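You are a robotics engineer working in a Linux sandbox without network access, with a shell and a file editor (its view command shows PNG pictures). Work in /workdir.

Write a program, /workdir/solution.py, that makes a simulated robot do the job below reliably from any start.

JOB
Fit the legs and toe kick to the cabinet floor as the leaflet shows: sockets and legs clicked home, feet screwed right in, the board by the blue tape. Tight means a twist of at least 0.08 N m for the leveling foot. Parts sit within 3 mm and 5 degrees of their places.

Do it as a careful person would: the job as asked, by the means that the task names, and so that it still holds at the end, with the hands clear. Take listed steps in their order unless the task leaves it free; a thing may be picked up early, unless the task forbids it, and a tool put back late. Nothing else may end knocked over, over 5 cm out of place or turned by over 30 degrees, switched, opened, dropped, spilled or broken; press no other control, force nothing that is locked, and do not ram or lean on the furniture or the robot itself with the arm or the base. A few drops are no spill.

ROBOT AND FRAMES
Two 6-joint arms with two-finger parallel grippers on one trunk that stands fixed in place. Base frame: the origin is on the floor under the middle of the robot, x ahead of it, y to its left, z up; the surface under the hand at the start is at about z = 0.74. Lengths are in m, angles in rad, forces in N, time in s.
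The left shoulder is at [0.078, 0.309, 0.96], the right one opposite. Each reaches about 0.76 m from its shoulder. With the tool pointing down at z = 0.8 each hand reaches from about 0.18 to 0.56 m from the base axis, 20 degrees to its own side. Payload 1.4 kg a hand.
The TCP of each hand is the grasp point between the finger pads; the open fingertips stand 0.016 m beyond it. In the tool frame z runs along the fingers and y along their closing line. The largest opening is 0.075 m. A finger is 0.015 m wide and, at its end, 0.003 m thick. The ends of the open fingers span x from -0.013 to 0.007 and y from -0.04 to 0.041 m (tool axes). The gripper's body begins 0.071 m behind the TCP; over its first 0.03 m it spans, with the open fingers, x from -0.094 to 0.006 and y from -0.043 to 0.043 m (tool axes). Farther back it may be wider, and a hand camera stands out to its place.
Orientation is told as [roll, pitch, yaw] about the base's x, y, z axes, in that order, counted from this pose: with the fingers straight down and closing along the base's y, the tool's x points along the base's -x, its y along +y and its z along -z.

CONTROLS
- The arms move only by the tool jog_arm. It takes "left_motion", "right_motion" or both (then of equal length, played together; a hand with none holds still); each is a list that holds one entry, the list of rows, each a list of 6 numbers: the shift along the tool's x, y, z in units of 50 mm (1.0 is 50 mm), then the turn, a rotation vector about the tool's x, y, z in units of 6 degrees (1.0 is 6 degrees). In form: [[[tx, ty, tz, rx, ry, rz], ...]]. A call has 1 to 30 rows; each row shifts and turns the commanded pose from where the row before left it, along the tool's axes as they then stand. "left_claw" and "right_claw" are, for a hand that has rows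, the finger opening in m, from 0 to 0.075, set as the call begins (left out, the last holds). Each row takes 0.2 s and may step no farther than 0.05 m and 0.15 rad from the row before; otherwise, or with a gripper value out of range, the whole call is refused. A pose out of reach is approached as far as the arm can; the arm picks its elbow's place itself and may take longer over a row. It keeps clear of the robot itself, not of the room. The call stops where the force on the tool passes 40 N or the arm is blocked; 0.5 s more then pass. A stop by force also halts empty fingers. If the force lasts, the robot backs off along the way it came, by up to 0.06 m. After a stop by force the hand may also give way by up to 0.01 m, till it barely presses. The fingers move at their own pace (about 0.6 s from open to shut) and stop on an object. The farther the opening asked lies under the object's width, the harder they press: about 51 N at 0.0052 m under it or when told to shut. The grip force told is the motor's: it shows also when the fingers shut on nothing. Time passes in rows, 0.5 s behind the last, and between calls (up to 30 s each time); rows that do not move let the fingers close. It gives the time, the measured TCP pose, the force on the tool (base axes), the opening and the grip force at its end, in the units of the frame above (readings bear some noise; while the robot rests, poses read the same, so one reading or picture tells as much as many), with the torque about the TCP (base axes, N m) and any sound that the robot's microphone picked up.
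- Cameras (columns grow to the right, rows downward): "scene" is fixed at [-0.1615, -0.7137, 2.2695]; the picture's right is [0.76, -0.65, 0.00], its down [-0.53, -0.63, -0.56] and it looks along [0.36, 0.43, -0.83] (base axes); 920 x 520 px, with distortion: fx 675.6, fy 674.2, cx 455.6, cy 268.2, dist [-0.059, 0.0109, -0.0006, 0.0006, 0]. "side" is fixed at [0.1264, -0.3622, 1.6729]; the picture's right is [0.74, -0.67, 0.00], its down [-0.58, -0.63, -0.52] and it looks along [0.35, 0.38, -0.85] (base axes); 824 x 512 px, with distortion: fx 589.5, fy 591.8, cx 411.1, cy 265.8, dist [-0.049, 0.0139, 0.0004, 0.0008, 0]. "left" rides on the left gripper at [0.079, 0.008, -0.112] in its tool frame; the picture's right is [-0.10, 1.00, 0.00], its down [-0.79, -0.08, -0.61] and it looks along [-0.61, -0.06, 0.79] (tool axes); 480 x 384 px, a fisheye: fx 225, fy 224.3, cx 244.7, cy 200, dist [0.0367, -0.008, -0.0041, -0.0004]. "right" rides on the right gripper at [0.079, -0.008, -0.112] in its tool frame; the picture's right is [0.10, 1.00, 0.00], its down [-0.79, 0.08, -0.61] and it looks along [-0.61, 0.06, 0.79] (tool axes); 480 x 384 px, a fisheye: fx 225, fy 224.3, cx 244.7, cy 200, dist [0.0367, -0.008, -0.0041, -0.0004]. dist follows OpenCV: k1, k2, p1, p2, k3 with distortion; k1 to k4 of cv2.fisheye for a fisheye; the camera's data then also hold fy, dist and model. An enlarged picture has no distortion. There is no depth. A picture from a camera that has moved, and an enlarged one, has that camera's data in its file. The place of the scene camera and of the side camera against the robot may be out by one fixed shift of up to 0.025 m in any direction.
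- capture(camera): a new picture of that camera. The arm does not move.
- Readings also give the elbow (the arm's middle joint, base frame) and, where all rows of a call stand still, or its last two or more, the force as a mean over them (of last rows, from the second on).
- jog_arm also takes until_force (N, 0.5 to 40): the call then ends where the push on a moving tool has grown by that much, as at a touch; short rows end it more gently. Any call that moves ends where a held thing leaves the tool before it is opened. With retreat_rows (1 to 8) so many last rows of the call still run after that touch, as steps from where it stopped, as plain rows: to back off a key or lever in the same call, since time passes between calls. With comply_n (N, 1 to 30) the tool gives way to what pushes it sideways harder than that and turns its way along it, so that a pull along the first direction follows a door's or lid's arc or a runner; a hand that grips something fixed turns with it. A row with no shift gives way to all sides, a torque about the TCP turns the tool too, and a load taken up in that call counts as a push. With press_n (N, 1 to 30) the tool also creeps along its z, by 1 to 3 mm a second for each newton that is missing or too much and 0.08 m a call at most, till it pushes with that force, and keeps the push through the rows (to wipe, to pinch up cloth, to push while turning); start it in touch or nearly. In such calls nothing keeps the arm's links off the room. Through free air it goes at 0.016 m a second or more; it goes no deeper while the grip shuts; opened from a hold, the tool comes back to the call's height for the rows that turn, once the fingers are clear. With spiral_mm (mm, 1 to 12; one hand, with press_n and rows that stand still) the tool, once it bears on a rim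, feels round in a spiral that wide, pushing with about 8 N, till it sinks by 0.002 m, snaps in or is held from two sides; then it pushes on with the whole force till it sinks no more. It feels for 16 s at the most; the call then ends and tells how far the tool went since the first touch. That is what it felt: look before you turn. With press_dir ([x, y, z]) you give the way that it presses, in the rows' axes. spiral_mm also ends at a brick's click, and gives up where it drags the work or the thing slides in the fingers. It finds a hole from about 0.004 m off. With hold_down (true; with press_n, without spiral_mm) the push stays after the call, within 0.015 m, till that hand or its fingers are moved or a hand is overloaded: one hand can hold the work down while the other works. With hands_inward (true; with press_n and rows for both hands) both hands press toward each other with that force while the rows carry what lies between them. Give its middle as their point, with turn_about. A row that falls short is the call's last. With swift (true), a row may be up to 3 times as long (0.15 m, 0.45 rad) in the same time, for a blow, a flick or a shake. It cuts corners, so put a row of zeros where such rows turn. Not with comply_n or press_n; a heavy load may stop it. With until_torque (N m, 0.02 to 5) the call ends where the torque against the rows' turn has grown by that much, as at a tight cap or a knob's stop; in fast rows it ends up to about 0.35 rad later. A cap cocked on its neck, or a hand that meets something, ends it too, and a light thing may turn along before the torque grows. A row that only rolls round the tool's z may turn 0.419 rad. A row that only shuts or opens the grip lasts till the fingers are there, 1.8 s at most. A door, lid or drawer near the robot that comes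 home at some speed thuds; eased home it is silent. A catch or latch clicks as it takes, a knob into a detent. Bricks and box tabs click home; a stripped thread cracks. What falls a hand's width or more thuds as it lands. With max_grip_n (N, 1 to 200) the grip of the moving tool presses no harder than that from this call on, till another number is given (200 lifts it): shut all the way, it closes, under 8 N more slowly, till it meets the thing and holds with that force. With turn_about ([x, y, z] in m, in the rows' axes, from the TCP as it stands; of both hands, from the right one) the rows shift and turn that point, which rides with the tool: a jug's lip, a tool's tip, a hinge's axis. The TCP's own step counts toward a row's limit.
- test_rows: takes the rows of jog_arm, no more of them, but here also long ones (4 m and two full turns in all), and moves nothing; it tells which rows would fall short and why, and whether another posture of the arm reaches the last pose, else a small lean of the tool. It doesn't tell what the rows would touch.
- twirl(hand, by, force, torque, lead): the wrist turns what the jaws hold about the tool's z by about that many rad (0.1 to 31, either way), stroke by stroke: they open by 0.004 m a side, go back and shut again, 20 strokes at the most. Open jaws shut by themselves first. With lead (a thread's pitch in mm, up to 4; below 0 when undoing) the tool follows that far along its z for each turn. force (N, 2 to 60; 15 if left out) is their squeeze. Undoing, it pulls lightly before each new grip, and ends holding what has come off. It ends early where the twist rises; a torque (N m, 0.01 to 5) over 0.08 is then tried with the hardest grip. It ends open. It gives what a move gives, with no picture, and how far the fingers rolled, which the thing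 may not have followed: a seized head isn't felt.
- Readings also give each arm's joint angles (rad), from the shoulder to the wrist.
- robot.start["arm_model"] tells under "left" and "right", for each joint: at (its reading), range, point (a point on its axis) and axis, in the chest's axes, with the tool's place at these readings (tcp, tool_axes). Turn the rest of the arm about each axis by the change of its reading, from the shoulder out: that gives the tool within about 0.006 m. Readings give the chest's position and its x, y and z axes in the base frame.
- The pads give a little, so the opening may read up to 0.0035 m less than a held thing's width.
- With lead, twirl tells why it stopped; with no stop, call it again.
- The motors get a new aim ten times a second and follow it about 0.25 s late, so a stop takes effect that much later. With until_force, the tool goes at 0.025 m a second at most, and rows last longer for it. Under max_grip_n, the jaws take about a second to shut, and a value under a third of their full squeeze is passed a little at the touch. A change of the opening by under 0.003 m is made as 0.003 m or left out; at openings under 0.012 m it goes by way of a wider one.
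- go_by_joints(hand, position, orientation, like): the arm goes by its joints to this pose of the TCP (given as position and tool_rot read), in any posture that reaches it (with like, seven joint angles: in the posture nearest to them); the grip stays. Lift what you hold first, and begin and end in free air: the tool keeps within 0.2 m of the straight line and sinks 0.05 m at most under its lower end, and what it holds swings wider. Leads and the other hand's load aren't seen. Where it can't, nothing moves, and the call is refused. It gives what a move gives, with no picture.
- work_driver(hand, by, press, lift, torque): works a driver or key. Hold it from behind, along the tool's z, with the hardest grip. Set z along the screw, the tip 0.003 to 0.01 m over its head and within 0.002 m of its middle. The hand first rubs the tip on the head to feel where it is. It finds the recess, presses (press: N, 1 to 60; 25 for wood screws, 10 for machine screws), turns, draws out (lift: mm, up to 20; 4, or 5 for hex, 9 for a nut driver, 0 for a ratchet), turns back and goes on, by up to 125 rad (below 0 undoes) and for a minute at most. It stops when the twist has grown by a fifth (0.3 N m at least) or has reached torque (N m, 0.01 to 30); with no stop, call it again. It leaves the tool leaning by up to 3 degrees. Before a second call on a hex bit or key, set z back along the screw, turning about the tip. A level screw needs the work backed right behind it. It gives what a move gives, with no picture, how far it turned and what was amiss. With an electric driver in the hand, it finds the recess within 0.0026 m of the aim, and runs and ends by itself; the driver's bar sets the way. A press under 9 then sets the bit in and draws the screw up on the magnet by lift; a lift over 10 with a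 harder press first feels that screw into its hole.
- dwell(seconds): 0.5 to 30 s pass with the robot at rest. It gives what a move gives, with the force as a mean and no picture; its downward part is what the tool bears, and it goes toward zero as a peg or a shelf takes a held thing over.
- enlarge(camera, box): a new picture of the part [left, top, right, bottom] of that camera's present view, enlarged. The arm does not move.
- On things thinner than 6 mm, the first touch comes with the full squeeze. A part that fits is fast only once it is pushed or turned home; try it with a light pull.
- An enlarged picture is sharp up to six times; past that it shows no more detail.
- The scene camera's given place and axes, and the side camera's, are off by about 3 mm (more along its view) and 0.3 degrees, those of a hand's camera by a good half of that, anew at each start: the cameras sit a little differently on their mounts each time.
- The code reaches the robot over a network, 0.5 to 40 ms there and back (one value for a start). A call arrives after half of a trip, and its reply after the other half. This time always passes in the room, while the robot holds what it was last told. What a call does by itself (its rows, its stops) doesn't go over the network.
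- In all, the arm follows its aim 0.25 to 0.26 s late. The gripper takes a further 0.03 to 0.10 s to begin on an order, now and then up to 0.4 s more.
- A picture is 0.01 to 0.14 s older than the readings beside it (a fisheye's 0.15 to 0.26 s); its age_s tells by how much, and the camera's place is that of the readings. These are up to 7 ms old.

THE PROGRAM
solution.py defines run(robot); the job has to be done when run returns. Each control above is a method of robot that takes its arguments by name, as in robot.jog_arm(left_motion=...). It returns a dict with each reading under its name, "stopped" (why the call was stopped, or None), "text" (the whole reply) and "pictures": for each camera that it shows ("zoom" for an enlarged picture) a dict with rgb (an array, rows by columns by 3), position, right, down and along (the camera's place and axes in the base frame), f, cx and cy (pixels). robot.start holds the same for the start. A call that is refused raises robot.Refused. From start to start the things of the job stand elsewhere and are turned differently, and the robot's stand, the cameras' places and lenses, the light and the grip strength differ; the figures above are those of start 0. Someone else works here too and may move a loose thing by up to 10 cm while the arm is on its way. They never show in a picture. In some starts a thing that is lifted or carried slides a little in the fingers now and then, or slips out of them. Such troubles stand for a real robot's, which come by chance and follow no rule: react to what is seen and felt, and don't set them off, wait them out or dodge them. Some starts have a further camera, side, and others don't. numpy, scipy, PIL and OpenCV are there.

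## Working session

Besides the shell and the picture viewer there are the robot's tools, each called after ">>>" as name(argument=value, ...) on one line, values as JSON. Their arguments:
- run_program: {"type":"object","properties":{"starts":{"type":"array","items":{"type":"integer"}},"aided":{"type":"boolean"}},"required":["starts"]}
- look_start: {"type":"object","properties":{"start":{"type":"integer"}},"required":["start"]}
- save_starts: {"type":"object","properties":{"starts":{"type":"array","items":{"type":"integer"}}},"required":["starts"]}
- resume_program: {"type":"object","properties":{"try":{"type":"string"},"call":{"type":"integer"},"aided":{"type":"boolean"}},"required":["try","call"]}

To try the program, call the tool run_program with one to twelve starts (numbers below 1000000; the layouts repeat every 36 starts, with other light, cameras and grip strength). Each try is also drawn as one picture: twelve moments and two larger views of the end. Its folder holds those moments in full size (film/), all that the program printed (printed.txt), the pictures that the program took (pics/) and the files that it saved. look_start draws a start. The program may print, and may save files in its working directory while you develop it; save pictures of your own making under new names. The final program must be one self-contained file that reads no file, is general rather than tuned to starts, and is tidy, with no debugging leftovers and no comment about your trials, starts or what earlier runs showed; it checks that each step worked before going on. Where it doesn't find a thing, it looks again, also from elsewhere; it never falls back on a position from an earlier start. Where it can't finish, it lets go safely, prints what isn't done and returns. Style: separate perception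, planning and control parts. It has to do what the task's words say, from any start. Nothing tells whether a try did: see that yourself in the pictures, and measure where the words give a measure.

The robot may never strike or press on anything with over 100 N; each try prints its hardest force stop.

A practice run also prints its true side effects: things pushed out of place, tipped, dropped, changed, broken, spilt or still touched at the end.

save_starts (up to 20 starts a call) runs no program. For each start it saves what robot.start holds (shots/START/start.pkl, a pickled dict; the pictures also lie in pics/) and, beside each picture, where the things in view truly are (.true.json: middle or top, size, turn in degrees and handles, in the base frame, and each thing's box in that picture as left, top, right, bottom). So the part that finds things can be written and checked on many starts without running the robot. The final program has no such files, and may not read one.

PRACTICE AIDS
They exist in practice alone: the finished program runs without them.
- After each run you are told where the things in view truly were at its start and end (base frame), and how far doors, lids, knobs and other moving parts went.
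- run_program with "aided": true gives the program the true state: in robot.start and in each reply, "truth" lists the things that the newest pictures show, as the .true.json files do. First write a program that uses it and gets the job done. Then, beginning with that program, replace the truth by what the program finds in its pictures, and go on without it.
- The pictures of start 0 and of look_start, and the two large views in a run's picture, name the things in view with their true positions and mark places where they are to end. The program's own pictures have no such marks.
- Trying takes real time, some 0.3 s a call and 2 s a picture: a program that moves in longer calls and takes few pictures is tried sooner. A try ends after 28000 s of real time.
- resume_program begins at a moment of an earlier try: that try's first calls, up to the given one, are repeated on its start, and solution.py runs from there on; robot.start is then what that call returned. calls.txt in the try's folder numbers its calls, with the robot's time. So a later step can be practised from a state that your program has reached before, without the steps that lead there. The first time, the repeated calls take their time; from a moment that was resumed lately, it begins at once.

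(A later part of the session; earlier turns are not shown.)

```bash
cd /workdir; cat src/d_act.py; cat lg.sh ld.py
```

```text
# ======================================================================================
# Control
# ======================================================================================

FULL_GRIP = 200  # N


def jog(ways, **options):
    """Send the motors' aim of one arm, or of both at once, through poses. Returns why it stopped early, if it did."""
    for arm, poses in ways.items():
        steps = inverse(np.array([arm.aim, *poses[:-1]])) @ np.array(poses)
        rows = np.c_[place_of(steps) / (50 * MM), rotation_vector(steps) / (6 * DEG)]
        options[f"{arm.side}_motion"] = [rows.round(6).tolist()]
    reply = next(iter(ways)).call("jog_arm", **options)
    for arm, poses in ways.items():
        arm.note(reply)
        arm.aim = arm.read_pose if reply["stopped"] else poses[-1]
    return reply["stopped"]


class Arm:
    """Moves one arm and reads its senses. aim is the pose that its motors were last told."""

    def __init__(self, robot, side):
        self.robot, self.side, self.linkage = robot, side, Linkage(side)
        self.load, self.clicks, self.pops, self.stalls = None, 0, 0, 0
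        self.note(robot.start)
        self.aim, self.lag, self.bend = self.read_pose, np.zeros(6), np.zeros(6)
        picture = robot.capture(camera=side)["pictures"][side]
        self.mount = inverse(self.read_pose) @ picture_pose(picture)
        self.lens = View(picture, self.linkage, self.mount, self.width)

    def call(self, control, **arguments):
        try:
            return getattr(self.robot, control)(**arguments)
        except self.robot.Refused as refusal:
            raise Setback(f"the robot refused a call ({refusal})") from refusal

    def note(self, reply):
        def reading(name):
            return reply.get(f"{self.side}_{name}")

        self.read_pose = shift(*reading("position"))
        self.read_pose[:3, :3] = Rotation.from_euler("xyz", reading("tool_rot")).as_matrix() @ FINGERS_DOWN[:3, :3]
        self.force, self.torque = np.array(reading("mean force") or reading("force")), np.array(reading("wrist_torque"))
        self.width, self.joints = reading("width"), self.linkage.backward(self.read_pose)
        self.held_back = any(key.startswith(f"{self.side} hand out of reach") for key in reply)
        snaps, pops = (str(reply.get("heard")).count(sound) for sound in ("snap", "pop"))
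        self.clicks, self.pops = self.clicks + snaps - pops, self.pops + pops

    @property
    def pose(self):
        return self.linkage.true_pose(self.joints - self.bend)

    def play(self, poses, claw=None, rest=2, **options):
        """Send the motors' aim through these poses, a row each. Returns why it stopped early, if it did."""
        corners = [self.aim, *map(self.linkage.within_reach, poses)]
        poses = [pose for start, end in zip(corners, corners[1:]) for pose in between(start, end, 45 * MM, 0.145)] or [self.aim]
        poses += poses[-1:] * rest
        if claw is not None:
            options[f"{self.side}_claw"] = float(np.clip(claw, 0, WIDEST))
            if claw < self.width - 3 * MM:
                options.setdefault("max_grip_n", FULL_GRIP)  # else the last limit holds, and a low one slows the fingers
        for first in range(0, len(poses), 30):
            if stopped := jog({self: poses[first:first + 30]}, **options):
                return stopped
        return None

    def glide(self, aim, step=12 * MM, **options):
        """Take the motors' aim straight to a new one."""
        return self.play(between(self.aim, aim, step, 5 * step), **options)

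    def reading_at(self, pose):
        return self.linkage.forward(self.linkage.read_joints(pose))

    def steer(self, pose, step=12 * MM, dip=0.0, **options):
        """Move by as much as the tool is off the pose, whatever lies between the motors' aim and their reading.

        With a dip the tool comes down from at least that far above, so that the joints' friction has the same sense each time.
        """
        aim = moved(self.aim, twist_between(self.read_pose, self.reading_at(pose)))
        if not dip:
            return self.glide(aim, step, **options)
        above = shift(0, 0, max(dip, self.aim[2, 3] - aim[2, 3] - 3 * MM)) @ aim
        return self.play(between(self.aim, above, step, 5 * step) + between(above, aim, step, 5 * step), **options)

    def tare(self):
        """Take note of the motors' lag while the tool touches nothing. A great one means that the robot has given up the aim."""
        if np.linalg.norm(place_of(self.aim) - place_of(self.read_pose)) > 10 * MM:
            self.aim = self.read_pose
        self.lag = twist_between(self.read_pose, self.aim)

    def aim_for(self, pose, push, point, lag):
        """The aim with which the hand is at a pose while it pushes with a point of its tool frame.

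        It leads by as much as the joints give; the push is cut down where the wrist has no room for that.
        """
        linkage = self.linkage
        joints = linkage.read_joints(pose)
        torques = linkage.torques(joints, push, point)
        torques *= np.clip((linkage.room(joints, torques) / (linkage.MOTOR_GIVE * np.abs(torques) + 1e-9))[3:].min(), 0, 1)
        self.bend = linkage.LINK_GIVE * torques
        return moved(linkage.forward(joints + linkage.MOTOR_GIVE * torques + self.bend), lag)

    def bear(self, poses, pushes, point, lags, **options):
        """Lead the hand through poses while it pushes with a point of its tool frame."""
        aims = [self.aim_for(pose, push, point, lag) for pose, push, lag in zip(poses, pushes, lags)]
        return self.play(between(self.aim, aims[0], (3 + np.linalg.norm(pushes[0]) / 5) * MM, 4 * DEG) + aims[1:], **options)

    def relax(self):
        """Take the push off whatever the hand bears on."""
        for _ in range(2):
            aim, self.bend = moved(self.linkage.forward(self.joints - self.bend), self.lag), np.zeros(6)
            self.glide(aim, step=8 * MM, rest=0)

    def grip(self, force=FULL_GRIP):
        self.play([], claw=0.0, rest=4, max_grip_n=force)

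    def holds(self, width):
        return -4.5 * MM < self.width - width < 3 * MM

    def body(self):
        """The arm as things that may stand in the other camera's way."""
        links = link_balls(self.linkage, self.joints)[0]
        return [Thing(HAND, self.pose)] + [Thing(LINK, shift(*centre)) for centre in links]

    def travel(self, way, gaps, claw=None):
        """Follow a row of joint angles, slowly where the gaps are small. Returns whether the tool got to its end."""
        self.tare()
        poses = self.linkage.forward(way)
        twists = twist_between(poses[:-1], poses[1:])
        lengths = np.maximum(np.linalg.norm(twists[:, :3], axis=1), 0.25 * np.linalg.norm(twists[:, 3:], axis=1))
        rows = np.r_[0, np.cumsum(lengths / np.clip(0.8 * np.minimum(gaps[:-1], gaps[1:]), 8 * MM, 30 * MM))]
        marks = np.linspace(0, rows[-1], 2 + int(rows[-1]))[1:]
        poses = self.linkage.forward(np.stack([np.interp(marks, rows, angles) for angles in way.T], -1))
        roomy = np.minimum(np.interp(marks, rows, gaps), 35 * MM).argmax()  # before that, moving fingers might meet something
        first = roomy if claw is not None and (claw < self.width - 3 * MM or claw > self.width + 3 * MM and gaps[0] < 5 * MM) else 0
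        stopped = first and self.play(poses[:first], rest=0) or self.play(poses[first:], claw)
        self.stalls = 0 if np.linalg.norm(place_of(poses[-1]) - place_of(self.read_pose)) < 15 * MM else self.stalls + 1
        if stopped:
            raise Setback(f"the {self.side} arm did not get through ({stopped})")
        return not self.stalls

    def unwind(self, joints):
        """Go by the joints to a posture, for an arm that no longer follows its rows."""
        pose, self.stalls = self.linkage.forward(joints), 0
        angles = Rotation.from_matrix((pose @ inverse(FINGERS_DOWN))[:3, :3]).as_euler("xyz")
        self.note(self.call("go_by_joints", hand=self.side, position=place_of(pose).tolist(), orientation=angles.tolist(),
                            like=np.insert(joints, 2, 0).tolist()))
        self.aim = self.read_pose

    def view(self, point=None, radius=0.0):
        """The whole picture of the hand's camera, or an enlarged one round a point."""
        if point is None:
            return View(self.call("capture", camera=self.side)["pictures"][self.side], self.linkage, self.mount, self.width)
        local = apply(inverse(self.linkage.camera_pose(self.joints, self.mount)), point)
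        half = np.clip(radius * self.lens.focal[0] / np.linalg.norm(local), 30, 150)
        middle = np.clip(self.lens.pixels_of(local), half, self.lens.size - half)
        box = [int(round(side)) for side in (*(middle - half), *(middle + half))]
        return View(self.call("enlarge", camera=self.side, box=box)["pictures"]["zoom"], self.linkage, self.mount, self.width)


class Plunge:
    """A hand's straight way down from where it is. It pushes with a point that is given in its tool frame."""

    def __init__(self, arm, point, down=-UP):
        arm.tare()
        self.arm, self.point, self.down, self.start, self.deepest = arm, point, down, arm.pose, 0.0

    @property
    def depth(self):
        return (apply(self.arm.pose, self.point) - apply(self.start, self.point)) @ self.down

    def go(self, depth, force=0.0, asides=np.zeros((1, 3)), **options):
        """Go to a depth and push on from there; shifts to the side come with the push that it takes to slide."""
        poses = shift(*(depth * self.down + asides).T) @ self.start
        stopped = self.arm.bear(poses, force * (self.down + asides / (6 * MM)), self.point, [self.arm.lag] * len(poses), **options)
        self.deepest = max(self.deepest, self.depth)
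        return stopped or self.arm.held_back

    def press(self, force, done=lambda: False):
        """Raise the push step by step, to that force or until it is done."""
        for push in np.minimum(np.arange(5, force + 10, 5), force):
            if done() or self.go(self.deepest, push):
                return

    def wiggle(self, force, radius):
        """Circle under a push, so that a part that bears on a rim or is wedged finds its way in."""
        share = np.linspace(0, 1, 22)[:, None]
        asides = radius * np.sin(np.pi * share) ** 0.7 * np.c_[np.cos(5 * np.pi * share), np.sin(5 * np.pi * share), 0 * share]
        self.go(self.deepest, force, asides)
        self.go(self.deepest, force)


class Nudge:
    """A hand's small and exact moves with a load, which allow for the sag and the friction of each joint."""

    TRIALS = np.array([0.5, 0.6, 0.8, 1.6, 1.6, 1.6]) * DEG * np.array(list(itertools.product((-1, 1), repeat=6)))

    def __init__(self, arm):
        """Learn both from a move of all joints to and fro in free air, in the senses that swing the load least."""
        linkage, corners = arm.linkage, apply(arm.load.seat, arm.load.thing.shape.corners)
        middle, lags = linkage.backward(arm.aim), []
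        swings = apply(linkage.forward(middle + self.TRIALS), corners) - apply(arm.aim, corners)
        trial = self.TRIALS[np.linalg.norm(swings, axis=2).max(1).argmin()]
        for sense in (1, -1, 0):
            arm.glide(linkage.forward(middle + sense * trial), step=3 * MM, rest=3)
            lags.append(linkage.backward(arm.aim) - arm.joints)
        self.arm, self.sag, self.friction = arm, (lags[0] + lags[1]) / 2, np.abs(lags[0] - lags[1]) / 2

    def to(self, goal, push=np.zeros(3)):
        """Bring the load to a pose, where it is to push so with its origin."""
        arm, linkage = self.arm, self.arm.linkage
        joints = linkage.read_joints(goal @ inverse(arm.load.seat))
        torques = linkage.torques(joints, push, place_of(arm.load.seat))
        arm.bend = linkage.LINK_GIVE * torques
        senses = np.clip((joints + arm.bend - arm.joints) / (0.03 * DEG), -1, 1)
        arm.glide(linkage.forward(joints + self.sag + self.friction * senses + linkage.MOTOR_GIVE * torques + arm.bend), step=3 * MM)


class Clamp:
    """Hands that move together while the fingertips of each press on something in a direction of their own."""

    def __init__(self, inwards):
        for arm in inwards:
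            arm.tare()
        self.inwards, self.starts, self.state = inwards, {arm: arm.pose for arm in inwards}, np.zeros(5)

    @property
    def offset(self):
        return self.state[:3]

    @property
    def closure(self):
        """By how much the hands have come nearer to each other."""
        return sum((apply(arm.pose, FINGERTIP) - apply(self.starts[arm], FINGERTIP)) @ inward for arm, inward in self.inwards.items())

    def go(self, offset, squeeze, lift=0.0, **options):
        """Shift both hands by an offset from their start, and press with these forces."""
        state = np.r_[offset, squeeze, lift]
        count = int(np.clip(np.abs((state - self.state) / [5 * MM, 5 * MM, 2 * MM, 2, 1]).max(), 4, 28))
        states, self.state = [*np.linspace(self.state, state, count + 1)[1:], state, state], state

        def aim(arm, inward, state):
            pose = shift(*state[:3]) @ self.starts[arm]
            return arm.linkage.within_reach(arm.aim_for(pose, state[3] * inward + state[4] * UP, FINGERTIP, arm.lag))

        if jog({arm: [aim(arm, inward, state) for state in states] for arm, inward in self.inwards.items()}, **options):
            raise Setback("the hands were stopped while they pressed on something")


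class Crank:
    """A hand's clockwise swing round the axis of a foot's home, which is true to its camera's view at a few angles."""

    def __init__(self, arm, home, grasp, sweep, height):
        arm.tare()
        self.arm, self.home, self.grasp, self.sweep = arm, home, grasp, sweep
        self.point = apply(inverse(grasp), FOOT_GRIP * UP)
        self.angle, self.height, self.push, self.twists = 0.0, height, 0.0, [0.05]
        self.marks = np.linspace(0, sweep, 2 + int(sweep / (45 * DEG)))
        self.lags = np.tile(arm.lag, (len(self.marks), 1))

    def tool(self, home, angle, height):
        return home @ shift(0, 0, height) @ turn("z", -angle) @ self.grasp

    def swing(self, angle, height=None, **options):
        """Swing to an angle, and to the grasp on a foot that stands that high over its home."""
        count, height = 2 + int(abs(angle - self.angle) / (8 * DEG)), self.height if height is None else height
        angles, heights = np.linspace((self.angle, self.height), (angle, height), count).T
        lags = np.stack([np.interp(angles, self.marks, column) for column in self.lags.T], -1)
        self.angle, self.height = angle, height
        if self.arm.bear(self.tool(self.home, angles, heights), [-self.push * UP] * count, self.point, lags, **options):
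            raise Setback("the hand was stopped while it turned a foot")

    def miss(self, home):
        """The twist by which the hand is off its place round a home that its camera shows there."""
        return twist_between(self.arm.read_pose, self.arm.reading_at(self.tool(home, self.angle, self.height)))

    def rehearse(self, see_home):
        """Swing with open fingers, and learn at each mark how the aim must differ from the plan."""
        for gain, index in itertools.product((1.0, 0.5), np.roll(range(len(self.marks)), -1)):
            self.swing(self.marks[index])
            self.lags[slice(index, None) if index and gain == 1 else index] += gain * self.miss(see_home())

    def stroke(self, steps, push):
        """Grip the foot, turn it by each of the steps under a push, let go and swing back. Notes the twist after each step."""
        first = self.angle
        self.arm.grip(12 + 1.5 * push)
        if not self.arm.holds(FOOT_WIDTH):
            raise Setback("the fingers missed the foot")
        self.push = push
        for step in steps:
            self.swing(self.angle + step, max(self.height - step * THREAD_PITCH / (2 * np.pi), 0), rest=0)
            self.twists.append(self.arm.torque[2])
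        self.push = 0.0
        self.swing(self.angle - Linkage.MOTOR_GIVE[5] * max(self.twists[-1] - 0.08, 0), rest=0)
        self.swing(self.angle, claw=opening_for(FOOT_WIDTH), rest=2)
        self.swing(first)

    @property
    def added_twist(self):
        """By how much the twist has lately stood over that of the free run."""
        return np.mean(self.twists[-2:]) - np.percentile(self.twists, 30)
#!/bin/bash
# lg.sh run from to [see]
f=$(ls -d /workdir/runs/$1*|head -1)/log.txt
if [ -z "$4" ]; then awk -v a=$2 -v b=$3 '$1>=a && $1<=b' $f | grep -v -e " see " -e "CHECKP" -e back_off; else awk -v a=$2 -v b=$3 '$1>=a && $1<=b' $f; fi | sed -E 's/^ *([0-9]+) +[0-9.]+ +/\1 /; s/the force on the tool changed.*\| None/force/; s/^([0-9]+) ! .*(force)/\1 !\2/; s/ +/ /g; s/F\[ /F[/' | sed -E "s/socket\(/s(/g; s/leg\(/l(/g; s/foot\(/f(/g; s/clip\(/c(/g; s/cabinet floor/panel/; s/height_of_load/hgt/" | cut -c1-150
# offline state loader: job=load('063_start191',1271)
import sys,os,types,pickle
os.environ['OMP_NUM_THREADS']='1'
from w0 import *
import sol
def unflat(o,seen):
    if isinstance(o,list): return [unflat(v,seen) for v in o]
    if not isinstance(o,tuple): return o
    if o[0]=='SHAPE': return SHAPES[o[1]]
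    if o[0]=='DICT': return {unflat(k,seen):unflat(v,seen) for k,v in o[1]}
    if o[0]=='TUP': return tuple(unflat(v,seen) for v in o[1])
    if o[2] not in seen: seen[o[2]]=getattr(sol,o[1])(**{k:unflat(v,seen) for k,v in o[3].items()})
    return seen[o[2]]
START=pickle.load(open('/workdir/shots/0/start.pkl','rb'))
class Fk:
    Refused=KeyError;start=START
    def capture(s,camera): return {'pictures':START['pictures']}
def load(r,n):
    S=pickle.load(open(rundir(r)+'/states.pkl','rb'));n=max(k for k in S if k<=n)
    st=unflat(pickle.loads(S[n]),{});job=Job(Fk());job.world.__dict__.update(st['world'])
    for a,d in zip(job.arms,st['arms']):
        a.linkage.errors=d['linkage']
        for k in d:
            if k not in('robot','linkage','lens'): setattr(a,k,d[k])
    return job
def calls(r): return pickle.load(open(rundir(r)+'/calls.pkl','rb'))
def rows_of(c):
    k,side,aim,kw,rep,who=c;p=aim;out=[]
    for row in np.array(kw[side+'_motion'][0]):
        st=np.eye(4);st[:3,3]=row[:3]*.05;st[:3,:3]=Rotation.from_rotvec(row[3:]*6*DEG).as_matrix();p=p@st;out.append(p)
    return np.array(out)
def setarm(job,c):
    a=[a for a in job.arms if a.side==c[1]][0];a.note(c[4]);a.aim=a.read_pose;return a
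```

```bash
cd /workdir; for d in runs/064_start*; do echo $d $(stat -c %y $d/log.txt $d/film.png | cut -c12-19) $(ls $d/pics | wc -l); done; ls -la --time-style=full-iso runs/064_start216 | head -20; ls -ld --time-style=full-iso runs/06[23]* | head -30
```

```text
runs/064_start216 15:06:59 00:00:00 1158
runs/064_start217 15:08:55 00:00:00 1110
runs/064_start218 15:02:49 00:00:00 1022
runs/064_start219 15:13:47 00:00:00 1272
runs/064_start220 14:36:35 00:00:00 666
runs/064_start221 15:13:57 00:00:00 1238
runs/064_start222 15:05:17 00:00:00 1076
runs/064_start223 15:05:50 00:00:00 1600
runs/064_start224 15:09:23 00:00:00 1186
runs/064_start225 15:06:18 00:00:00 1098
runs/064_start226 15:22:45 00:00:00 1510
runs/064_start227 15:03:42 00:00:00 1030
total 5592
drwxr-xr-x   4 agent agent    4096 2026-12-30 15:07:46.431510352 +0000 .
drwxr-xr-x 189 agent agent    4096 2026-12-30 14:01:00.539341390 +0000 ..
-rw-r--r--   1 agent agent  938521 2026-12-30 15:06:59.439508370 +0000 calls.pkl
-rw-r--r--   1 agent agent   28099 1970-01-01 00:00:00.000000000 +0000 calls.txt
drwxr-xr-x   2 agent agent    4096 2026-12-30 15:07:46.311510347 +0000 film
-rw-r--r--   1 agent agent 1701733 1970-01-01 00:00:00.000000000 +0000 film.png
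-rw-r--r--   1 agent agent   87145 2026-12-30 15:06:59.320176650 +0000 log.txt
drwxr-xr-x   2 agent agent   36864 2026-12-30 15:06:51.139098098 +0000 pics
-rw-r--r--   1 agent agent     123 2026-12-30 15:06:59.439508370 +0000 printed.txt
-rw-r--r--   1 agent agent  176432 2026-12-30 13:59:45.045832924 +0000 solution.py
-rw-r--r--   1 agent agent  174186 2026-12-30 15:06:59.320176650 +0000 states.pkl
-rw-r--r--   1 agent agent 2540787 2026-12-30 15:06:59.411508369 +0000 views.pkl
drwxr-xr-x 4 agent agent 4096 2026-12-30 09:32:41.982662380 +0000 runs/062_start55
drwxr-xr-x 4 agent agent 4096 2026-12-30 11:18:42.306930648 +0000 runs/063_start181
drwxr-xr-x 4 agent agent 4096 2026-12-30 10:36:56.526824958 +0000 runs/063_start183
drwxr-xr-x 4 agent agent 4096 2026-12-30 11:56:16.559025729 +0000 runs/063_start187
drwxr-xr-x 4 agent agent 4096 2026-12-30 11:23:29.722942771 +0000 runs/063_start190
drwxr-xr-x 4 agent agent 4096 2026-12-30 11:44:26.490995779 +0000 runs/063_start191
drwxr-xr-x 4 agent agent 4096 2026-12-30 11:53:59.515019948 +0000 runs/063_start195
drwxr-xr-x 4 agent agent 4096 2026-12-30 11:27:09.698952049 +0000 runs/063_start197
drwxr-xr-x 4 agent agent 4096 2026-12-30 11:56:04.495025220 +0000 runs/063_start198
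drwxr-xr-x 4 agent agent 4096 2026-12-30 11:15:34.354922721 +0000 runs/063_start202
drwxr-xr-x 4 agent agent 4096 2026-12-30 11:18:45.242930772 +0000 runs/063_start204
drwxr-xr-x 4 agent agent 4096 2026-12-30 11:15:24.334922298 +0000 runs/063_start207
drwxr-xr-x 4 agent agent 4096 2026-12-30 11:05:12.978896512 +0000 runs/063_start209
```

```bash
cd /workdir; ./lg.sh 064_start225 1195 1274; echo; ./lg.sh 064_start219 1165 1246; 
```

```text
1195 go > 29.2/5N d 28.5 off[-0.6 0.1 -0.0][-0.3 -0.4 -0.0] F[3. -1. 6.] T[ 0.41 0.05 -0.06]
1196 go > 29.2/8N d 28.8 off[-0.3 0.3 -0.0][-0.3 -0.3 -0.1] F[1. -0. 6.] T[ 0.24 0.06 -0.12]
1197 go > 29.2/8N d 28.8 off[-0.3 0.3 -0.0][-0.3 -0.3 -0.1] F[1. 0. 6.] T[ 0.26 0.07 -0.1 ]
1202 gauge_held_board > [-1.1 1.0 0.5][0.3 0.0 0.2] F[-2. 0. -3.]
1208 gauge_left_board > [-0.4 5.4 -0.7][-7.9 0.0 -0.1]
1214 post_watcher > [205.8 -243.0 398.1]
1217 post_watcher > [396.2 4.2 327.7]
1219 gauge_left_board > [-1.3 2.8 -1.3][-4.0 -0.0 -0.0]
1219 square_clips
1232 go > [6.0 -0.3 -1.5] [('[6.8 -1.2 -1.6]', 0.0), ('[6.8 0.6 0.0]', 0.0)]
1233 go > [6.0 -0.3 -8.0] [('[6.9 -2.2 -8.8]', 0.0), ('[6.9 2.1 -8.5]', 0.0)]
1234 go > [6.0 -0.3 -8.0] [('[6.9 -3.4 -8.4]', 0.0), ('[7.1 1.6 -8.7]', 0.0)]
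1235 go > [5.0 -0.3 -8.0] [('[6.3 -1.9 -8.0]', 0.0), ('[6.5 1.5 -7.6]', 0.0)]
1236 go > [1.0 -0.1 -8.0] [('[1.7 0.3 -9.0]', 0.0), ('[2.2 -1.0 -10.1]', 0.0)]
1237 go > [-12.0 0.6 -7.0] [('[-12.0 0.2 -9.1]', 0.0), ('[-11.0 0.8 -8.9]', 0.0)]
1243 ! 15 (left hand): the arm was blocked (arm near the other arm) | None 
1243 PRINT Setback: the left arm did not get through (stopped in row 15 (left hand): the arm was blocked (arm near the other arm); the commanded pose 
1246 !force on the tool passed its limit at 5 | pop [[0.7, 0.7, 2.1]]
1248 ! | thud, thud [[-0.1, -0.2, -1.5]]
1248 check_panel
1252 check_panel > [377.1 71.3 758.1]-93.1
1252 find_board
1256 post_watcher > [398.9 6.3 322.9]
1258 find_board > [-1.2 116.1 8.4][-1.1 0.1 -0.0]
1263 post_watcher > [205.2 -236.1 398.6]
1266 post_watcher > [396.7 7.2 324.0]
1268 gauge_left_board > [-1.4 1.1 -0.4][-1.0 0.0 -0.0]
1274 PRINT Done: the sockets, clips, legs, feet and the board are fitted.

1165 post_watcher > [0.7 -239.0 351.7]
1168 post_watcher > [395.3 4.0 322.2]
1170 gauge_held_board > [-6.7 -0.5 46.1][6.0 0.7 -0.4] F[3. -0. -3.]
1175 gauge_held_board > [-5.4 1.3 49.7][7.0 1.0 -0.9] F[-1. 0. -2.]
1178 gauge_held_board > [-0.5 -0.2 34.7][-0.3 0.3 0.1] F[-0. 0. -2.]
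1179 go > 15.7/0N d 16.0 off[-0.3 -0.1 -0.0][0.0 0.0 -0.0] F[-0. -0. -2.] T[0.1 0.03 0. ]
1180 go > 35.7/0N d 34.9 off[0.6 -0.5 0.0][-0.2 -0.0 -0.0] F[2. -1. 3.] T[ 0.42 0.11 -0.05]
1181 go > 34.9/5N d 35.0 off[0.8 -0.9 0.0][-0.2 -0.0 -0.1] F[0. 0. 6.] T[ 0.36 0.16 -0.08]
1182 go > 35.0/8N d 34.8 off[0.9 -0.3 0.0][-0.2 -0.3 0.0] F[2. 0. 11.] T[ 0.53 0.17 -0.14]
1183 go > 35.0/8N d 34.8 off[0.9 -0.3 0.0][-0.3 -0.3 0.0] F[2. -0. 11.] T[ 0.49 0.21 -0.17]
1188 gauge_held_board > [0.4 1.2 0.1][-0.2 -0.1 0.1] F[-3. 1. -2.]
1194 gauge_left_board > [0.3 5.8 -0.8][-8.5 0.1 -0.0]
1200 post_watcher > [204.9 -245.7 392.9]
1203 post_watcher > [395.6 4.8 321.6]
1205 gauge_left_board > [-0.3 3.7 -1.4][-5.4 0.0 -0.0]
1205 square_clips
1213 PRINT Setback: the right arm fell short of its goal.
1218 check_panel
1222 check_panel > [374.8 55.1 758.3]-85.5
1222 find_board
1226 post_watcher > [395.9 2.6 326.9]
1228 find_board > [-0.1 114.9 7.9][-5.7 0.0 0.0]
1233 post_watcher > [205.9 -245.9 396.7]
1236 post_watcher > [396.9 3.0 327.6]
1238 gauge_left_board > [-0.4 3.8 -1.5][-5.5 0.0 0.0]
1238 square_clips
1246 PRINT Setback: the right arm fell short of its goal.
```

```bash
cd /workdir; cat src/e_job.py
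```

```text
# How far off a board in the hand may be, in millimetres and degrees: as it is, and when it may have slid in the fingers.
HELD_BOARD, SHIFTED_BOARD = ((2.5, 1.8, 2.5), (1.5, 1.2, 0.8)), ((10, 1.8, 8), (1.5, 4, 0.8))


class Scout:
    """Moves the arms through free air and keeps the world model true with their cameras."""

    # Spots to look at, in the panel's frame, and the kinds of part that are laid out there.
    PART_SPOTS = [((x, y), shapes) for x, shapes in ((-0.33, (SOCKET, LEG)), (0.35, (FOOT, CLIP))) for y in (-0.04, 0.18)]
    # Looks that show an arm's errors: place along the panel, distance, and bearing, slant and roll in degrees.
    TRIAL_LOOKS = [(0.05, 0.42, 0, 30, 0), (0.1, 0.33, 35, 25, -35), (0.1, 0.33, -35, 25, 35), (0.12, 0.3, 0, 55, 0),
                   (0.1, 0.3, 20, 10, 70), (0.1, 0.3, -20, 10, -70), (0.14, 0.26, 0, 15, 0), (0.24, 0.3, 0, 35, 0)]

    def __init__(self, world, arms, planner):
        self.world, self.arms, self.planner = world, arms, planner

    def park(self, arm):
        if np.abs(arm.joints - PARKED).max() > 0.1:
            arm.travel(*self.planner.route(arm, PARKED, arm.width))

    def go(self, arm, joints, claw=None, alone=True, exact=True):
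        """Bring an arm to these joint angles, or near them; the other one first gets out of the way."""
        if self.world.panel:
            self.world.move_panel(level(self.world.panel.pose, PANEL_Z))
        for other in self.arms:
            if alone and other is not arm and not other.load:
                self.park(other)
        if claw == 0 and min(self.planner.clearance(arm, arm.joints[None], width)[0] for width in (arm.width, claw)) > 15 * MM:
            arm.play([], claw, rest=4)  # so that the way can be planned for shut fingers
        if not arm.travel(*self.planner.route(arm, joints, max(arm.width, claw or 0)), claw) and exact:
            raise Setback(f"the {arm.side} arm fell short of its goal")

    def look_at(self, point, distance, arms=None, alone=True, **wishes):
        """Bring the best placed free hand's camera to bear on a point; returns the arm and its view, or None twice."""
        choices = [(*self.planner.viewpoint(arm, point, distance, alone=alone, **wishes), arm) for arm in arms or self.arms if not arm.load]
        _, joints, arm = min(choices, key=lambda choice: choice[0])
        if joints is None:
            return None, None
        self.go(arm, joints, WIDEST, alone, exact=False)
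        return arm, arm.view()

    def post_watcher(self, arm, point, distance, slant, hiders=(), across=False):
        """Have the other hand's camera look along the panel, or across it, at a point where this arm works; returns that other arm."""
        watcher = next(other for other in self.arms if other is not arm)
        outward, (along, sight) = point - watcher.linkage.base, self.world.panel.pose[:3, :2].T
        sight = sight if across else along * np.sign(along @ (arm.linkage.base - watcher.linkage.base))
        hiders = [*hiders, *arm.body()] + [thing for thing in self.world.things() if thing.shape in (BOARD, LEAFLET, FOOT)]
        bearing = np.clip(wrap(np.arctan2(sight[1], sight[0]) - np.arctan2(outward[1], outward[0])), -60 * DEG, 60 * DEG)
        if not self.look_at(point, distance, [watcher], False, bearing=bearing, slant=slant, hiders=hiders)[1]:
            raise Setback(f"the {watcher.side} hand finds no place from which to watch")
        return watcher

    def on_panel(self, x, y, z=0.0):
        return apply(self.world.panel.pose, np.array([x, y, z]))

    # ---------------------------------------------------------------- the panel

    def find_panel(self):
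        """Look over the table until the panel shows; returns the view and the sighting."""
        for slant, spot, arm in itertools.product((25, 40), [(0.42, 0.15), (0.42, -0.05), (0.42, 0.35)], self.arms):
            view = None if arm.load else self.look_at(np.r_[spot, PANEL_Z], 0.5, [arm], slant=slant * DEG)[1]
            if view:
                sightings = [locate({view: []}, PANEL, guess, camera_doubt(view, place_of(guess), 15, 3) + doubt(8, 1.5))
                             for guess in guess_panel(view)]
                best = max(sightings, key=lambda sighting: sighting.match * sighting.in_view)
                if best.good(0.6 if self.world.fitted else 0.7, 0.45):
                    return view, best
        raise Setback("the cabinet floor is not to be seen")

    def learn_arms(self):
        """Find the panel, and learn from looks at it where each hand truly is."""
        looks = [self.find_panel()]
        panel = self.world.panel = Thing(PANEL, calibrate(looks[0][1].pose, looks))
        self.guard_leaflet(panel.pose @ shift(0, 0.16, 0))
        for arm in sorted(self.arms, key=lambda arm: arm.linkage is not looks[0][0].linkage):
            side = np.sign(apply(inverse(panel.pose), arm.linkage.base)[0])
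            for along, distance, *angles in self.TRIAL_LOOKS:
                wishes = dict(zip(("bearing", "slant", "roll"), np.array(angles) * DEG))
                view = self.look_at(self.on_panel(side * along, 0), distance, [arm], **wishes)[1]
                if view:
                    known = sum(seen.linkage is arm.linkage for seen, _ in looks)
                    unsure = camera_doubt(view, place_of(panel.pose), *((18, 4), (12, 2.5), (7, 1.5))[min(known, 2)])
                    sighting = locate({view: []}, PANEL, panel.pose, unsure)
                    if sighting.good(0.7, 0.3):
                        looks.append((view, sighting))
                        panel.pose = calibrate(panel.pose, looks)
            if sum(view.linkage is arm.linkage for view, _ in looks) < 3:
                raise Setback(f"the {arm.side} hand has too poor a view of the cabinet floor")

    def check_panel(self):
        """Look whether the panel has been moved, with the hands kept high."""
        with self.world.hands_over(0.12):
            arm, view = self.look_at(place_of(self.world.panel.pose), 0.42)
            if not view or not self.match_panel(arm, view):
                self.world.move_panel(self.find_panel()[1].pose)

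    def in_the_way(self, arm, without=()):
        """The things that may hide something from an arm's camera."""
        for other in self.arms:
            if other.load:
                other.load.thing.pose = other.pose @ other.load.seat
        things = self.world.things() + [other.load.thing for other in self.arms if other.load]
        things += [part for other in self.arms if other is not arm for part in other.body()]
        return [thing for thing in things if thing not in without and thing.shape not in (PANEL, RACK, LEAFLET)]

    def match_panel(self, arm, view):
        """Set the panel, with all that is fitted to it, where this view shows it; returns the sighting, or None."""
        guess, others = self.world.panel.pose, self.in_the_way(arm)
        for slide in (3, 14):
            unsure = camera_doubt(view, place_of(guess), 4, 0.8) + doubt((slide, slide, 0.1), (0.1, 0.1, slide / 4))
            sighting = locate({view: others}, PANEL, guess, unsure)
            if sighting.good(0.62, 0.08):
                self.world.move_panel(sighting.pose)
                return sighting
        return None

    def sight_panel(self, arm, view):
        sighting = self.match_panel(arm, view)
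        if not sighting:
            raise Setback("the cabinet floor is not where it was")
        return sighting

    # ---------------------------------------------------------------- the board and the leaflet

    def guard_leaflet(self, board_pose):
        """Keep the hands out of all the room behind the board in which the leaflet may stand."""
        self.world.fixtures = [thing for thing in self.world.fixtures if thing.shape is not LEAFLET] + [
            Thing(LEAFLET, level(board_pose, TABLE_Z) @ shift(x, 0.045, 0) @ LEAFLET_LEAN) for x in (-0.1, 0.1)]

    def find_board(self, touched=False):
        """Look for the board behind the panel. One that has been touched may be in its clips or on the panel too, or stand askew."""
        known = [(inverse(self.world.panel.pose) @ thing.pose)[:2, 3] for thing in self.world.at_hand(BOARD)]
        self.world.loose = [thing for thing in self.world.loose if thing.shape is not BOARD]
        free, spots = doubt((25, 18, 1), (0.7, 0.3, 5)), [*known, *itertools.product((0, -0.08, 0.08), (0.2, 0.16, 0.25, 0.3))]
        guesses = [(shift(x, y, TABLE_Z - PANEL_Z), free) for x, y in spots if y > 0.135]
        if touched:
            in_clips = inverse(self.world.panel.pose) @ self.world.home(BOARD, None) @ turn("x", -5 * DEG)
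            guesses[1:1] = [(in_clips, pivot_doubt(BOARD.middle, (12, 1, 1), (4, 0.3, 0.3))), (np.eye(4), free)]
            guesses += [(shift(0, y, -10 * MM), doubt((25, 18, 6), (8, 2, 5))) for y in (0.15, 0.19)]
        for distance, slant in ((0.42, 35), (0.5, 50), (0.35, 20)):
            arm, view = self.look_at(self.on_panel(0, 0.17), distance, slant=slant * DEG)
            if view and self.match_panel(arm, view):
                look, best = self.panel_look(arm, view), None
                for guess, unsure in guesses:
                    sighting = locate_board(look, guess, unsure)
                    best = sighting if sighting.good(best.match + 0.02 if best else 0.62, 0.25) else best
                    if best and best.match > 0.85:
                        break
                if best:
                    board = Thing(BOARD, self.world.panel.pose @ best.pose)
                    self.world.loose.append(board)
                    if touched:
                        self.watch_board(arm)
                        closer = locate_board(self.board_looks(arm), best.pose, best.covariance + doubt((3, 4, 1), (3, 0.3, 1)))
                        best = closer if closer.good(0.6, 0.05) else best
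                    self.world.move_panel(level(self.world.panel.pose, PANEL_Z))
                    board.pose = self.world.panel.pose @ best.pose
                    return board
        raise Setback("the board is not to be seen")

    def find_leaflet(self, board):
        frame = level(board.pose, TABLE_Z)
        self.guard_leaflet(frame)
        view = self.look_at(apply(frame, np.array([0, 0.14, 0.15])), 0.55, slant=65 * DEG)[1]
        if view:
            unsure = doubt((18, 15, 2), (1.5, 0.4, 4), frame)
            guesses = frame @ shift(np.arange(-0.16, 0.17, 0.04), 0.06, 0) @ LEAFLET_LEAN
            best = max((locate({view: [board]}, LEAFLET, guess, unsure) for guess in guesses),
                       key=lambda sighting: sighting.match * sighting.in_view ** 0.3)
            if best.good(0.55, 0.25):
                self.world.fixtures = [thing for thing in self.world.fixtures if thing.shape is not LEAFLET] + [Thing(LEAFLET, best.pose)]

    # ---------------------------------------------------------------- the small parts

    def survey(self):
        """Find everything that is laid out on the table."""
        self.world.loose, self.world.panel_origin = [], place_of(self.world.panel.pose)
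        self.find_leaflet(self.find_board())
        for spot, shapes in self.PART_SPOTS:
            self.look_over(self.on_panel(*spot), shapes)
        strips = find_strips(self.world.panel, self.world.at_hand(SOCKET), self.world.at_hand(FOOT))
        self.world.fixtures += [Thing(RACK, strip) for strip in strips]
        self.find_missing()
        self.world.ground = TABLE_Z

    def missing(self):
        held = [arm.load.thing.shape for arm in self.arms if arm.load]
        return [shape for shape in (SOCKET, LEG, FOOT, CLIP) if self.world.missing(shape) > held.count(shape)]

    def find_missing(self, rounds=2):
        """Look for parts that are not accounted for: where one was last seen, then everywhere, and again from other sides."""
        near, self.world.last_seen = self.world.last_seen, None
        spots = [self.on_panel(x, y) for (x, y), _ in self.PART_SPOTS] + [self.on_panel(x, y) for x in (-0.12, 0.12) for y in (-0.04, 0.18)]
        if near is not None:
            spots = [np.r_[near[:2], PANEL_Z]] + sorted(spots, key=lambda spot: np.linalg.norm(spot - near))
        with self.world.hands_over(0.08):
            for attempt, spot in itertools.product(range(rounds), spots):
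                if self.missing():
                    bearing, slant = self.planner.random.uniform((-50, -10), (50, 45)) if attempt else (0, 22)
                    self.look_over(spot, self.missing(), attempt > 0, bearing=bearing * DEG, slant=slant * DEG)

    def look_into(self, shape, hole):
        """See whether a part that was lost over its place stands in it."""
        home, near = self.world.home(shape, hole), self.world.last_seen
        if not self.world.missing(shape) or near is not None and np.linalg.norm((near - place_of(home))[:2]) > 60 * MM:
            return
        arm, view = self.look_at(apply(home, shape.middle), 0.3, slant=45 * DEG)
        if view:
            self.sight_panel(arm, view)
            guess, others = self.world.home(shape, hole) @ shift(0, 0, 6 * MM), self.in_the_way(arm)
            zoom = arm.view(apply(guess, shape.middle), shape.radius + 30 * MM)
            sighting = locate({zoom: others}, shape, guess, doubt((1.5, 1.5, 5), (3, 3, 12)))
            if sighting.good(0.7, 0.25) and has_colour(zoom, shape, sighting.pose, others):
                self.world.loose.append(Thing(shape, sighting.pose))

    def look_over(self, spot, shapes, thorough=False, **wishes):
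        """Enlarge each blot of the right colour round a spot, and note the parts that are found; if thorough, unlikely ones too."""
        arm, view = self.look_at(spot, 0.36, **wishes)
        for group in ((SOCKET, LEG), (FOOT,), (CLIP,)) if view else ():
            tried = []
            while len(tried) < 12 and set(group) & set(shapes) & set(self.missing()):
                others = self.in_the_way(arm)
                known = others + [thing for thing in self.world.fixtures if thing.shape is LEAFLET and CLIP not in group]
                seeds = [seed for seed in blobs(view, group[0], spot, 0.25, known)
                         if self.on_table(seed) and all(np.linalg.norm(seed - old) > 18 * MM for old in tried)]
                if not seeds:
                    break
                tried.append(seeds[0])
                support = self.world.support(seeds[0])
                seed = view.on_plane(view.project(seeds[0]), support + 22 * MM)
                zoom = arm.view(seed, 0.085)
                thing = identify(zoom, group, seed, support, others)
                if thorough and not thing:
                    thing = identify_askew(zoom, set(group) & set(self.missing()), seed, support, others)
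                new = thing and all(np.linalg.norm(thing.middle - other.middle) > 25 * MM for other in others)
                if new and thing.shape in self.missing() and (thorough or not self.world.misleading(thing.middle)):
                    self.world.loose.append(thing)
                    if not thing.ends_known:
                        tell_ends(zoom, thing, others)

    def on_table(self, point):
        x, y, _ = apply(inverse(self.world.panel.pose), point)
        return -0.56 < x < 0.62 and -0.26 < y < 0.44

    def sight(self, arm, thing, again=False):
        """Measure a loose thing anew, with less doubt if that is done again. If it is gone, strike it off."""
        shape, others, millimetres = thing.shape, self.in_the_way(arm, [thing]), 2.0 if again else 4.0
        view = arm.view(thing.middle, shape.radius + 25 * MM)
        unsure = camera_doubt(view, thing.middle, millimetres, 0.6) + doubt((millimetres, millimetres, 0.5), (0.6, 0.6, millimetres))
        sighting = locate({view: others}, shape, thing.pose, unsure)
        if sighting.match < 0.7 and (not again or sighting.match < 0.5):
            clues, least = (view, [shape], thing.middle, self.world.support(thing.middle), others), sighting.match + 0.15
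            if other := identify(*clues, least) or identify_askew(*clues, max(least, 0.7)):
                thing.pose, thing.ends_known = other.pose, other.ends_known
                raise Setback(f"a {shape.name} lies otherwise than it seemed")
        strayed = np.linalg.norm(apply(sighting.pose, shape.middle) - thing.middle) > 12 * MM
        if not sighting.good(0.65 if strayed else 0.5, 0.1) or strayed and not has_colour(view, shape, sighting.pose, others):
            self.world.lose(thing)
            self.world.let_downs.append(thing.middle)
            raise Setback(f"a {shape.name} is not where it was")
        thing.pose = sighting.pose
        if not thing.ends_known:
            tell_ends(view, thing, others)

    def learn_ends(self, leg):
        """Look along a leg until it shows which of its ends is open."""
        axis = leg.pose[:3, 2]
        for aside, slant in itertools.product((0, 25, -25), (50, 35, 65)):
            if not leg.ends_known:
                arm = min(self.arms, key=lambda arm: np.linalg.norm(leg.middle - arm.linkage.base))
                bearing = wrap(2 * (np.arctan2(axis[1], axis[0]) - np.arctan2(*(leg.middle - arm.linkage.base)[1::-1]))) / 2
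                if self.look_at(leg.middle, 0.26, [arm], bearing=bearing + aside * DEG, slant=slant * DEG)[1]:
                    self.sight(arm, leg)

    # ---------------------------------------------------------------- the work in hand

    def sight_load(self, arm, margin, view=None):
        """Measure how the held part sits between the fingers; returns whether the view shows it.

        It keeps its seat unless another one fits the picture better by the margin.
        """
        load, shape = arm.load, arm.load.thing.shape
        others, guess = self.in_the_way(arm, [load.thing]), arm.pose @ load.seat
        view = view or arm.view(load.thing.middle, shape.radius + 15 * MM)

        def unsure(slide):
            spin = doubt(0.1, (0.1, 0.1, 4 * slide), guess)
            return doubt((2.5 * slide, min(1.5, 3 * slide), 2.5 * slide), (slide, 4 * slide, slide), arm.pose) + spin

        best = refine({view: others}, shape, guess, guess, unsure(0.12 if margin else 0.6))
        if margin:
            best.pose = guess
        for slide, lead in ((1, margin + 0.04), (3.5, max(margin, 0.25))):
            if best.match + best.detail + lead < 1.95:
                other = locate({view: others}, shape, guess, unsure(slide))
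                leap = np.linalg.norm(apply(other.pose, shape.middle) - apply(guess, shape.middle))
                if other.match + other.detail > max(best.match + best.detail + lead, 1.25) and (leap < 13 * MM or not margin):
                    best = other
        if best.good(0.55, 0.08):
            load.seat, load.thing.pose = inverse(arm.pose) @ best.pose, best.pose
        return best.good(0.55, 0.08)

    def sight_fitted(self, arm, view, thing, lean=1.0, rise=0.3, spin=0.1):
        """Measure a fitted part, which may lean about its hole, stand high or be turned by so many degrees and millimetres."""
        unsure = pivot_doubt((thing.middle - place_of(self.world.panel.pose)) * UP, (1, 1, rise), (lean, lean, spin)) + doubt(0.5, 0.05)
        sighting = locate({view: self.in_the_way(arm, [thing])}, thing.shape, thing.pose, unsure)
        if sighting.good(0.5, 0.05):
            thing.pose = sighting.pose
        return sighting

    def gauge(self, arm, hole, lean):
        """Measure the held part and what is to take it, which may lean by so many degrees; returns the part's home."""
        shape = arm.load.thing.shape
        panel = self.sight_panel(arm, arm.view())
        home = self.world.home(shape, hole)
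        top, bottom = apply(arm.load.thing.pose, 2 * shape.middle[2] * UP), apply(home, (DEPTH[shape] - 20 * MM) * UP)
        zoom = arm.view((top + bottom) / 2, np.linalg.norm(top - bottom) / 2 + 35 * MM)
        self.sight_load(arm, 0.4, zoom)
        if shape is SOCKET:
            closer = refine({zoom: self.in_the_way(arm)}, PANEL, panel.pose, panel.pose, panel.covariance)
            if closer.good(0.6, 0):
                self.world.move_panel(closer.pose)
            return self.world.home(shape, hole)
        receiver = self.world.fitted[RECEIVER[shape], hole]
        receiver.pose = self.world.home(receiver.shape, hole)
        sighting = self.sight_fitted(arm, zoom, receiver, lean)
        if sighting.in_view > 0.35 and sighting.match < 0.35:
            raise Setback(f"the {receiver.shape.name} that is to take the {shape.name} is not where it should be")
        home = home @ turn("z", CLIP_LEAD)
        return spun_like(receiver.pose @ shift(0, 0, HOME_HEIGHT[shape] - HOME_HEIGHT[receiver.shape]), home)

    def height_of_fitted(self, arm, shape, hole, rise=3.0):
        """Measure a part in its place; returns how far it stands over its home, or None if it is not seen there."""
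        thing = self.world.fitted[shape, hole]
        self.sight_panel(arm, arm.view())
        before = thing.pose
        if not self.sight_fitted(arm, arm.view(thing.middle, shape.radius + 25 * MM), thing, 1.2, rise, 3.0).good(0.5, 0.05):
            return None
        if shape.round:
            thing.pose = spun_like(thing.pose, before)
        return apply(inverse(self.world.home(shape, hole)), thing.middle)[2] - shape.middle[2]

    def check_clicked(self):
        """After a pop, look which of the parts that were clicked in has come out."""
        for arm in self.arms:
            arm.pops = 0
        for hole in HOLES:
            shape = next((shape for shape in (LEG, SOCKET) if (shape, hole) in self.world.fitted), None)
            if shape is None or (FOOT, hole) in self.world.fitted:
                continue
            if arm := self.look_at(self.world.fitted[shape, hole].middle, 0.3, slant=45 * DEG)[0]:
                height = self.height_of_fitted(arm, shape, hole)
                if height is None or height > 2.5 * MM:
                    self.world.unfit(shape, hole)

    def clip_turn(self, watcher, hole):
        """The clockwise angle that takes a fitted clip to its home; None if its channel is hidden."""
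        self.sight_panel(watcher, watcher.view())
        clip, home = self.world.fitted[CLIP, hole], self.world.home(CLIP, hole)
        zoom = watcher.view(apply(home, CLIP.middle), 75 * MM)
        pose = find_channel(zoom, home, self.in_the_way(watcher, [clip]))
        if pose is None:
            return None
        clip.pose = pose
        return yaw_of(inverse(home) @ pose)

    # ---------------------------------------------------------------- the board at its place

    def watch_board(self, arm, face=False):
        """Have the other hand's camera watch the board from its end, or else look at its face."""
        self.post_watcher(arm, self.on_panel(0, 0.11, 0.04 + 0.07 * face), 0.5, 55 * DEG, across=face)

    def panel_look(self, arm, view):
        """Move a view into the panel's frame; returns it with the things that may hide the board in it."""
        frame = inverse(self.world.panel.pose)
        view.pose = frame @ view.pose
        return {view: [Thing(thing.shape, frame @ thing.pose) for thing in self.in_the_way(arm) if thing.shape is not BOARD]}

    def board_looks(self, arm, all_round=False):
        """Views of the board in the panel's frame: the other hand's, from where it is or from all round, and this hand's own."""
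        watcher, looks = next(other for other in self.arms if other is not arm), {}
        for face in (True, False) if all_round else (False,):
            with suppress(Setback):
                if all_round:
                    self.watch_board(arm, face)
                panel, view = self.world.panel.pose, watcher.view(self.on_panel(0, 0.06, 0.03), 0.27)
                self.sight_panel(watcher, view)
                looks |= self.panel_look(watcher, view)
                self.world.move_panel(panel)
        if not looks:
            raise Setback(f"the {watcher.side} hand has no view of the board")
        view = arm.view()
        self.match_panel(arm, view)
        return looks | self.panel_look(arm, view)

    def gauge_held_board(self, arm, anew=False):
        """Measure the held board, which lies flat between the pads but may have slid on them; returns its home."""
        load, looks = arm.load, self.board_looks(arm, anew)
        tool, seat = inverse(self.world.panel.pose) @ arm.pose, load.seat
        seat = moved(seat, np.r_[0, 0, 0, turn_between(seat[:3, 1], np.array([0, np.sign(seat[1, 1]), 0]))], np.zeros(3))
        guess, best = tool @ shift(0, -seat[1, 3], 0) @ seat, None
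        for sizes in (SHIFTED_BOARD,) if anew else (HELD_BOARD, SHIFTED_BOARD):
            sighting = locate_board(looks, guess, pivot_doubt(apply(guess, BOARD.middle) - place_of(tool), *sizes, guess))
            best = sighting if sighting.good(best.match + 0.1 if best else 0.48, 0.05) else best
            if best and best.match > 0.72:
                break
        if not best:
            raise Setback("the board in the hand can't be made out")
        load.seat, load.thing.pose = inverse(tool) @ best.pose, self.world.panel.pose @ best.pose
        return self.world.home(BOARD, None)

    def gauge_left_board(self, arm, board, all_round=False):
        """Measure the board that has been let go in its channels; returns the twist by which it is off its home, or None."""
        looks, middle = self.board_looks(arm, all_round), shift(*BOARD.middle)
        home = inverse(self.world.panel.pose) @ self.world.home(BOARD, None)
        unsure = pivot_doubt(BOARD.middle, (6 if all_round else 2.5, 0.8, 0.7), (3, 0.2, 0.2))
        best = max((locate_board(looks, home @ shift(0, 0.5 * MM, 0) @ turn("x", -lean * DEG), unsure) for lean in (2, 9)),
                   key=lambda sighting: sighting.match)
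        if not best.good(0.52, 0.05):
            return None
        board.pose = self.world.panel.pose @ best.pose
        return twist_between(home @ middle, best.pose @ middle)

    def inspect_board(self, board):
        """Bring both cameras to bear on the board in its channels, and measure it; from a second place if need be."""
        for distance, slant in ((0.3, 30), (0.4, 45)):
            arm = self.look_at(self.on_panel(0, 0.09, 0.04), distance, slant=slant * DEG)[0]
            if arm and (miss := self.gauge_left_board(arm, board, all_round=True)) is not None:
                return miss
        return None
```

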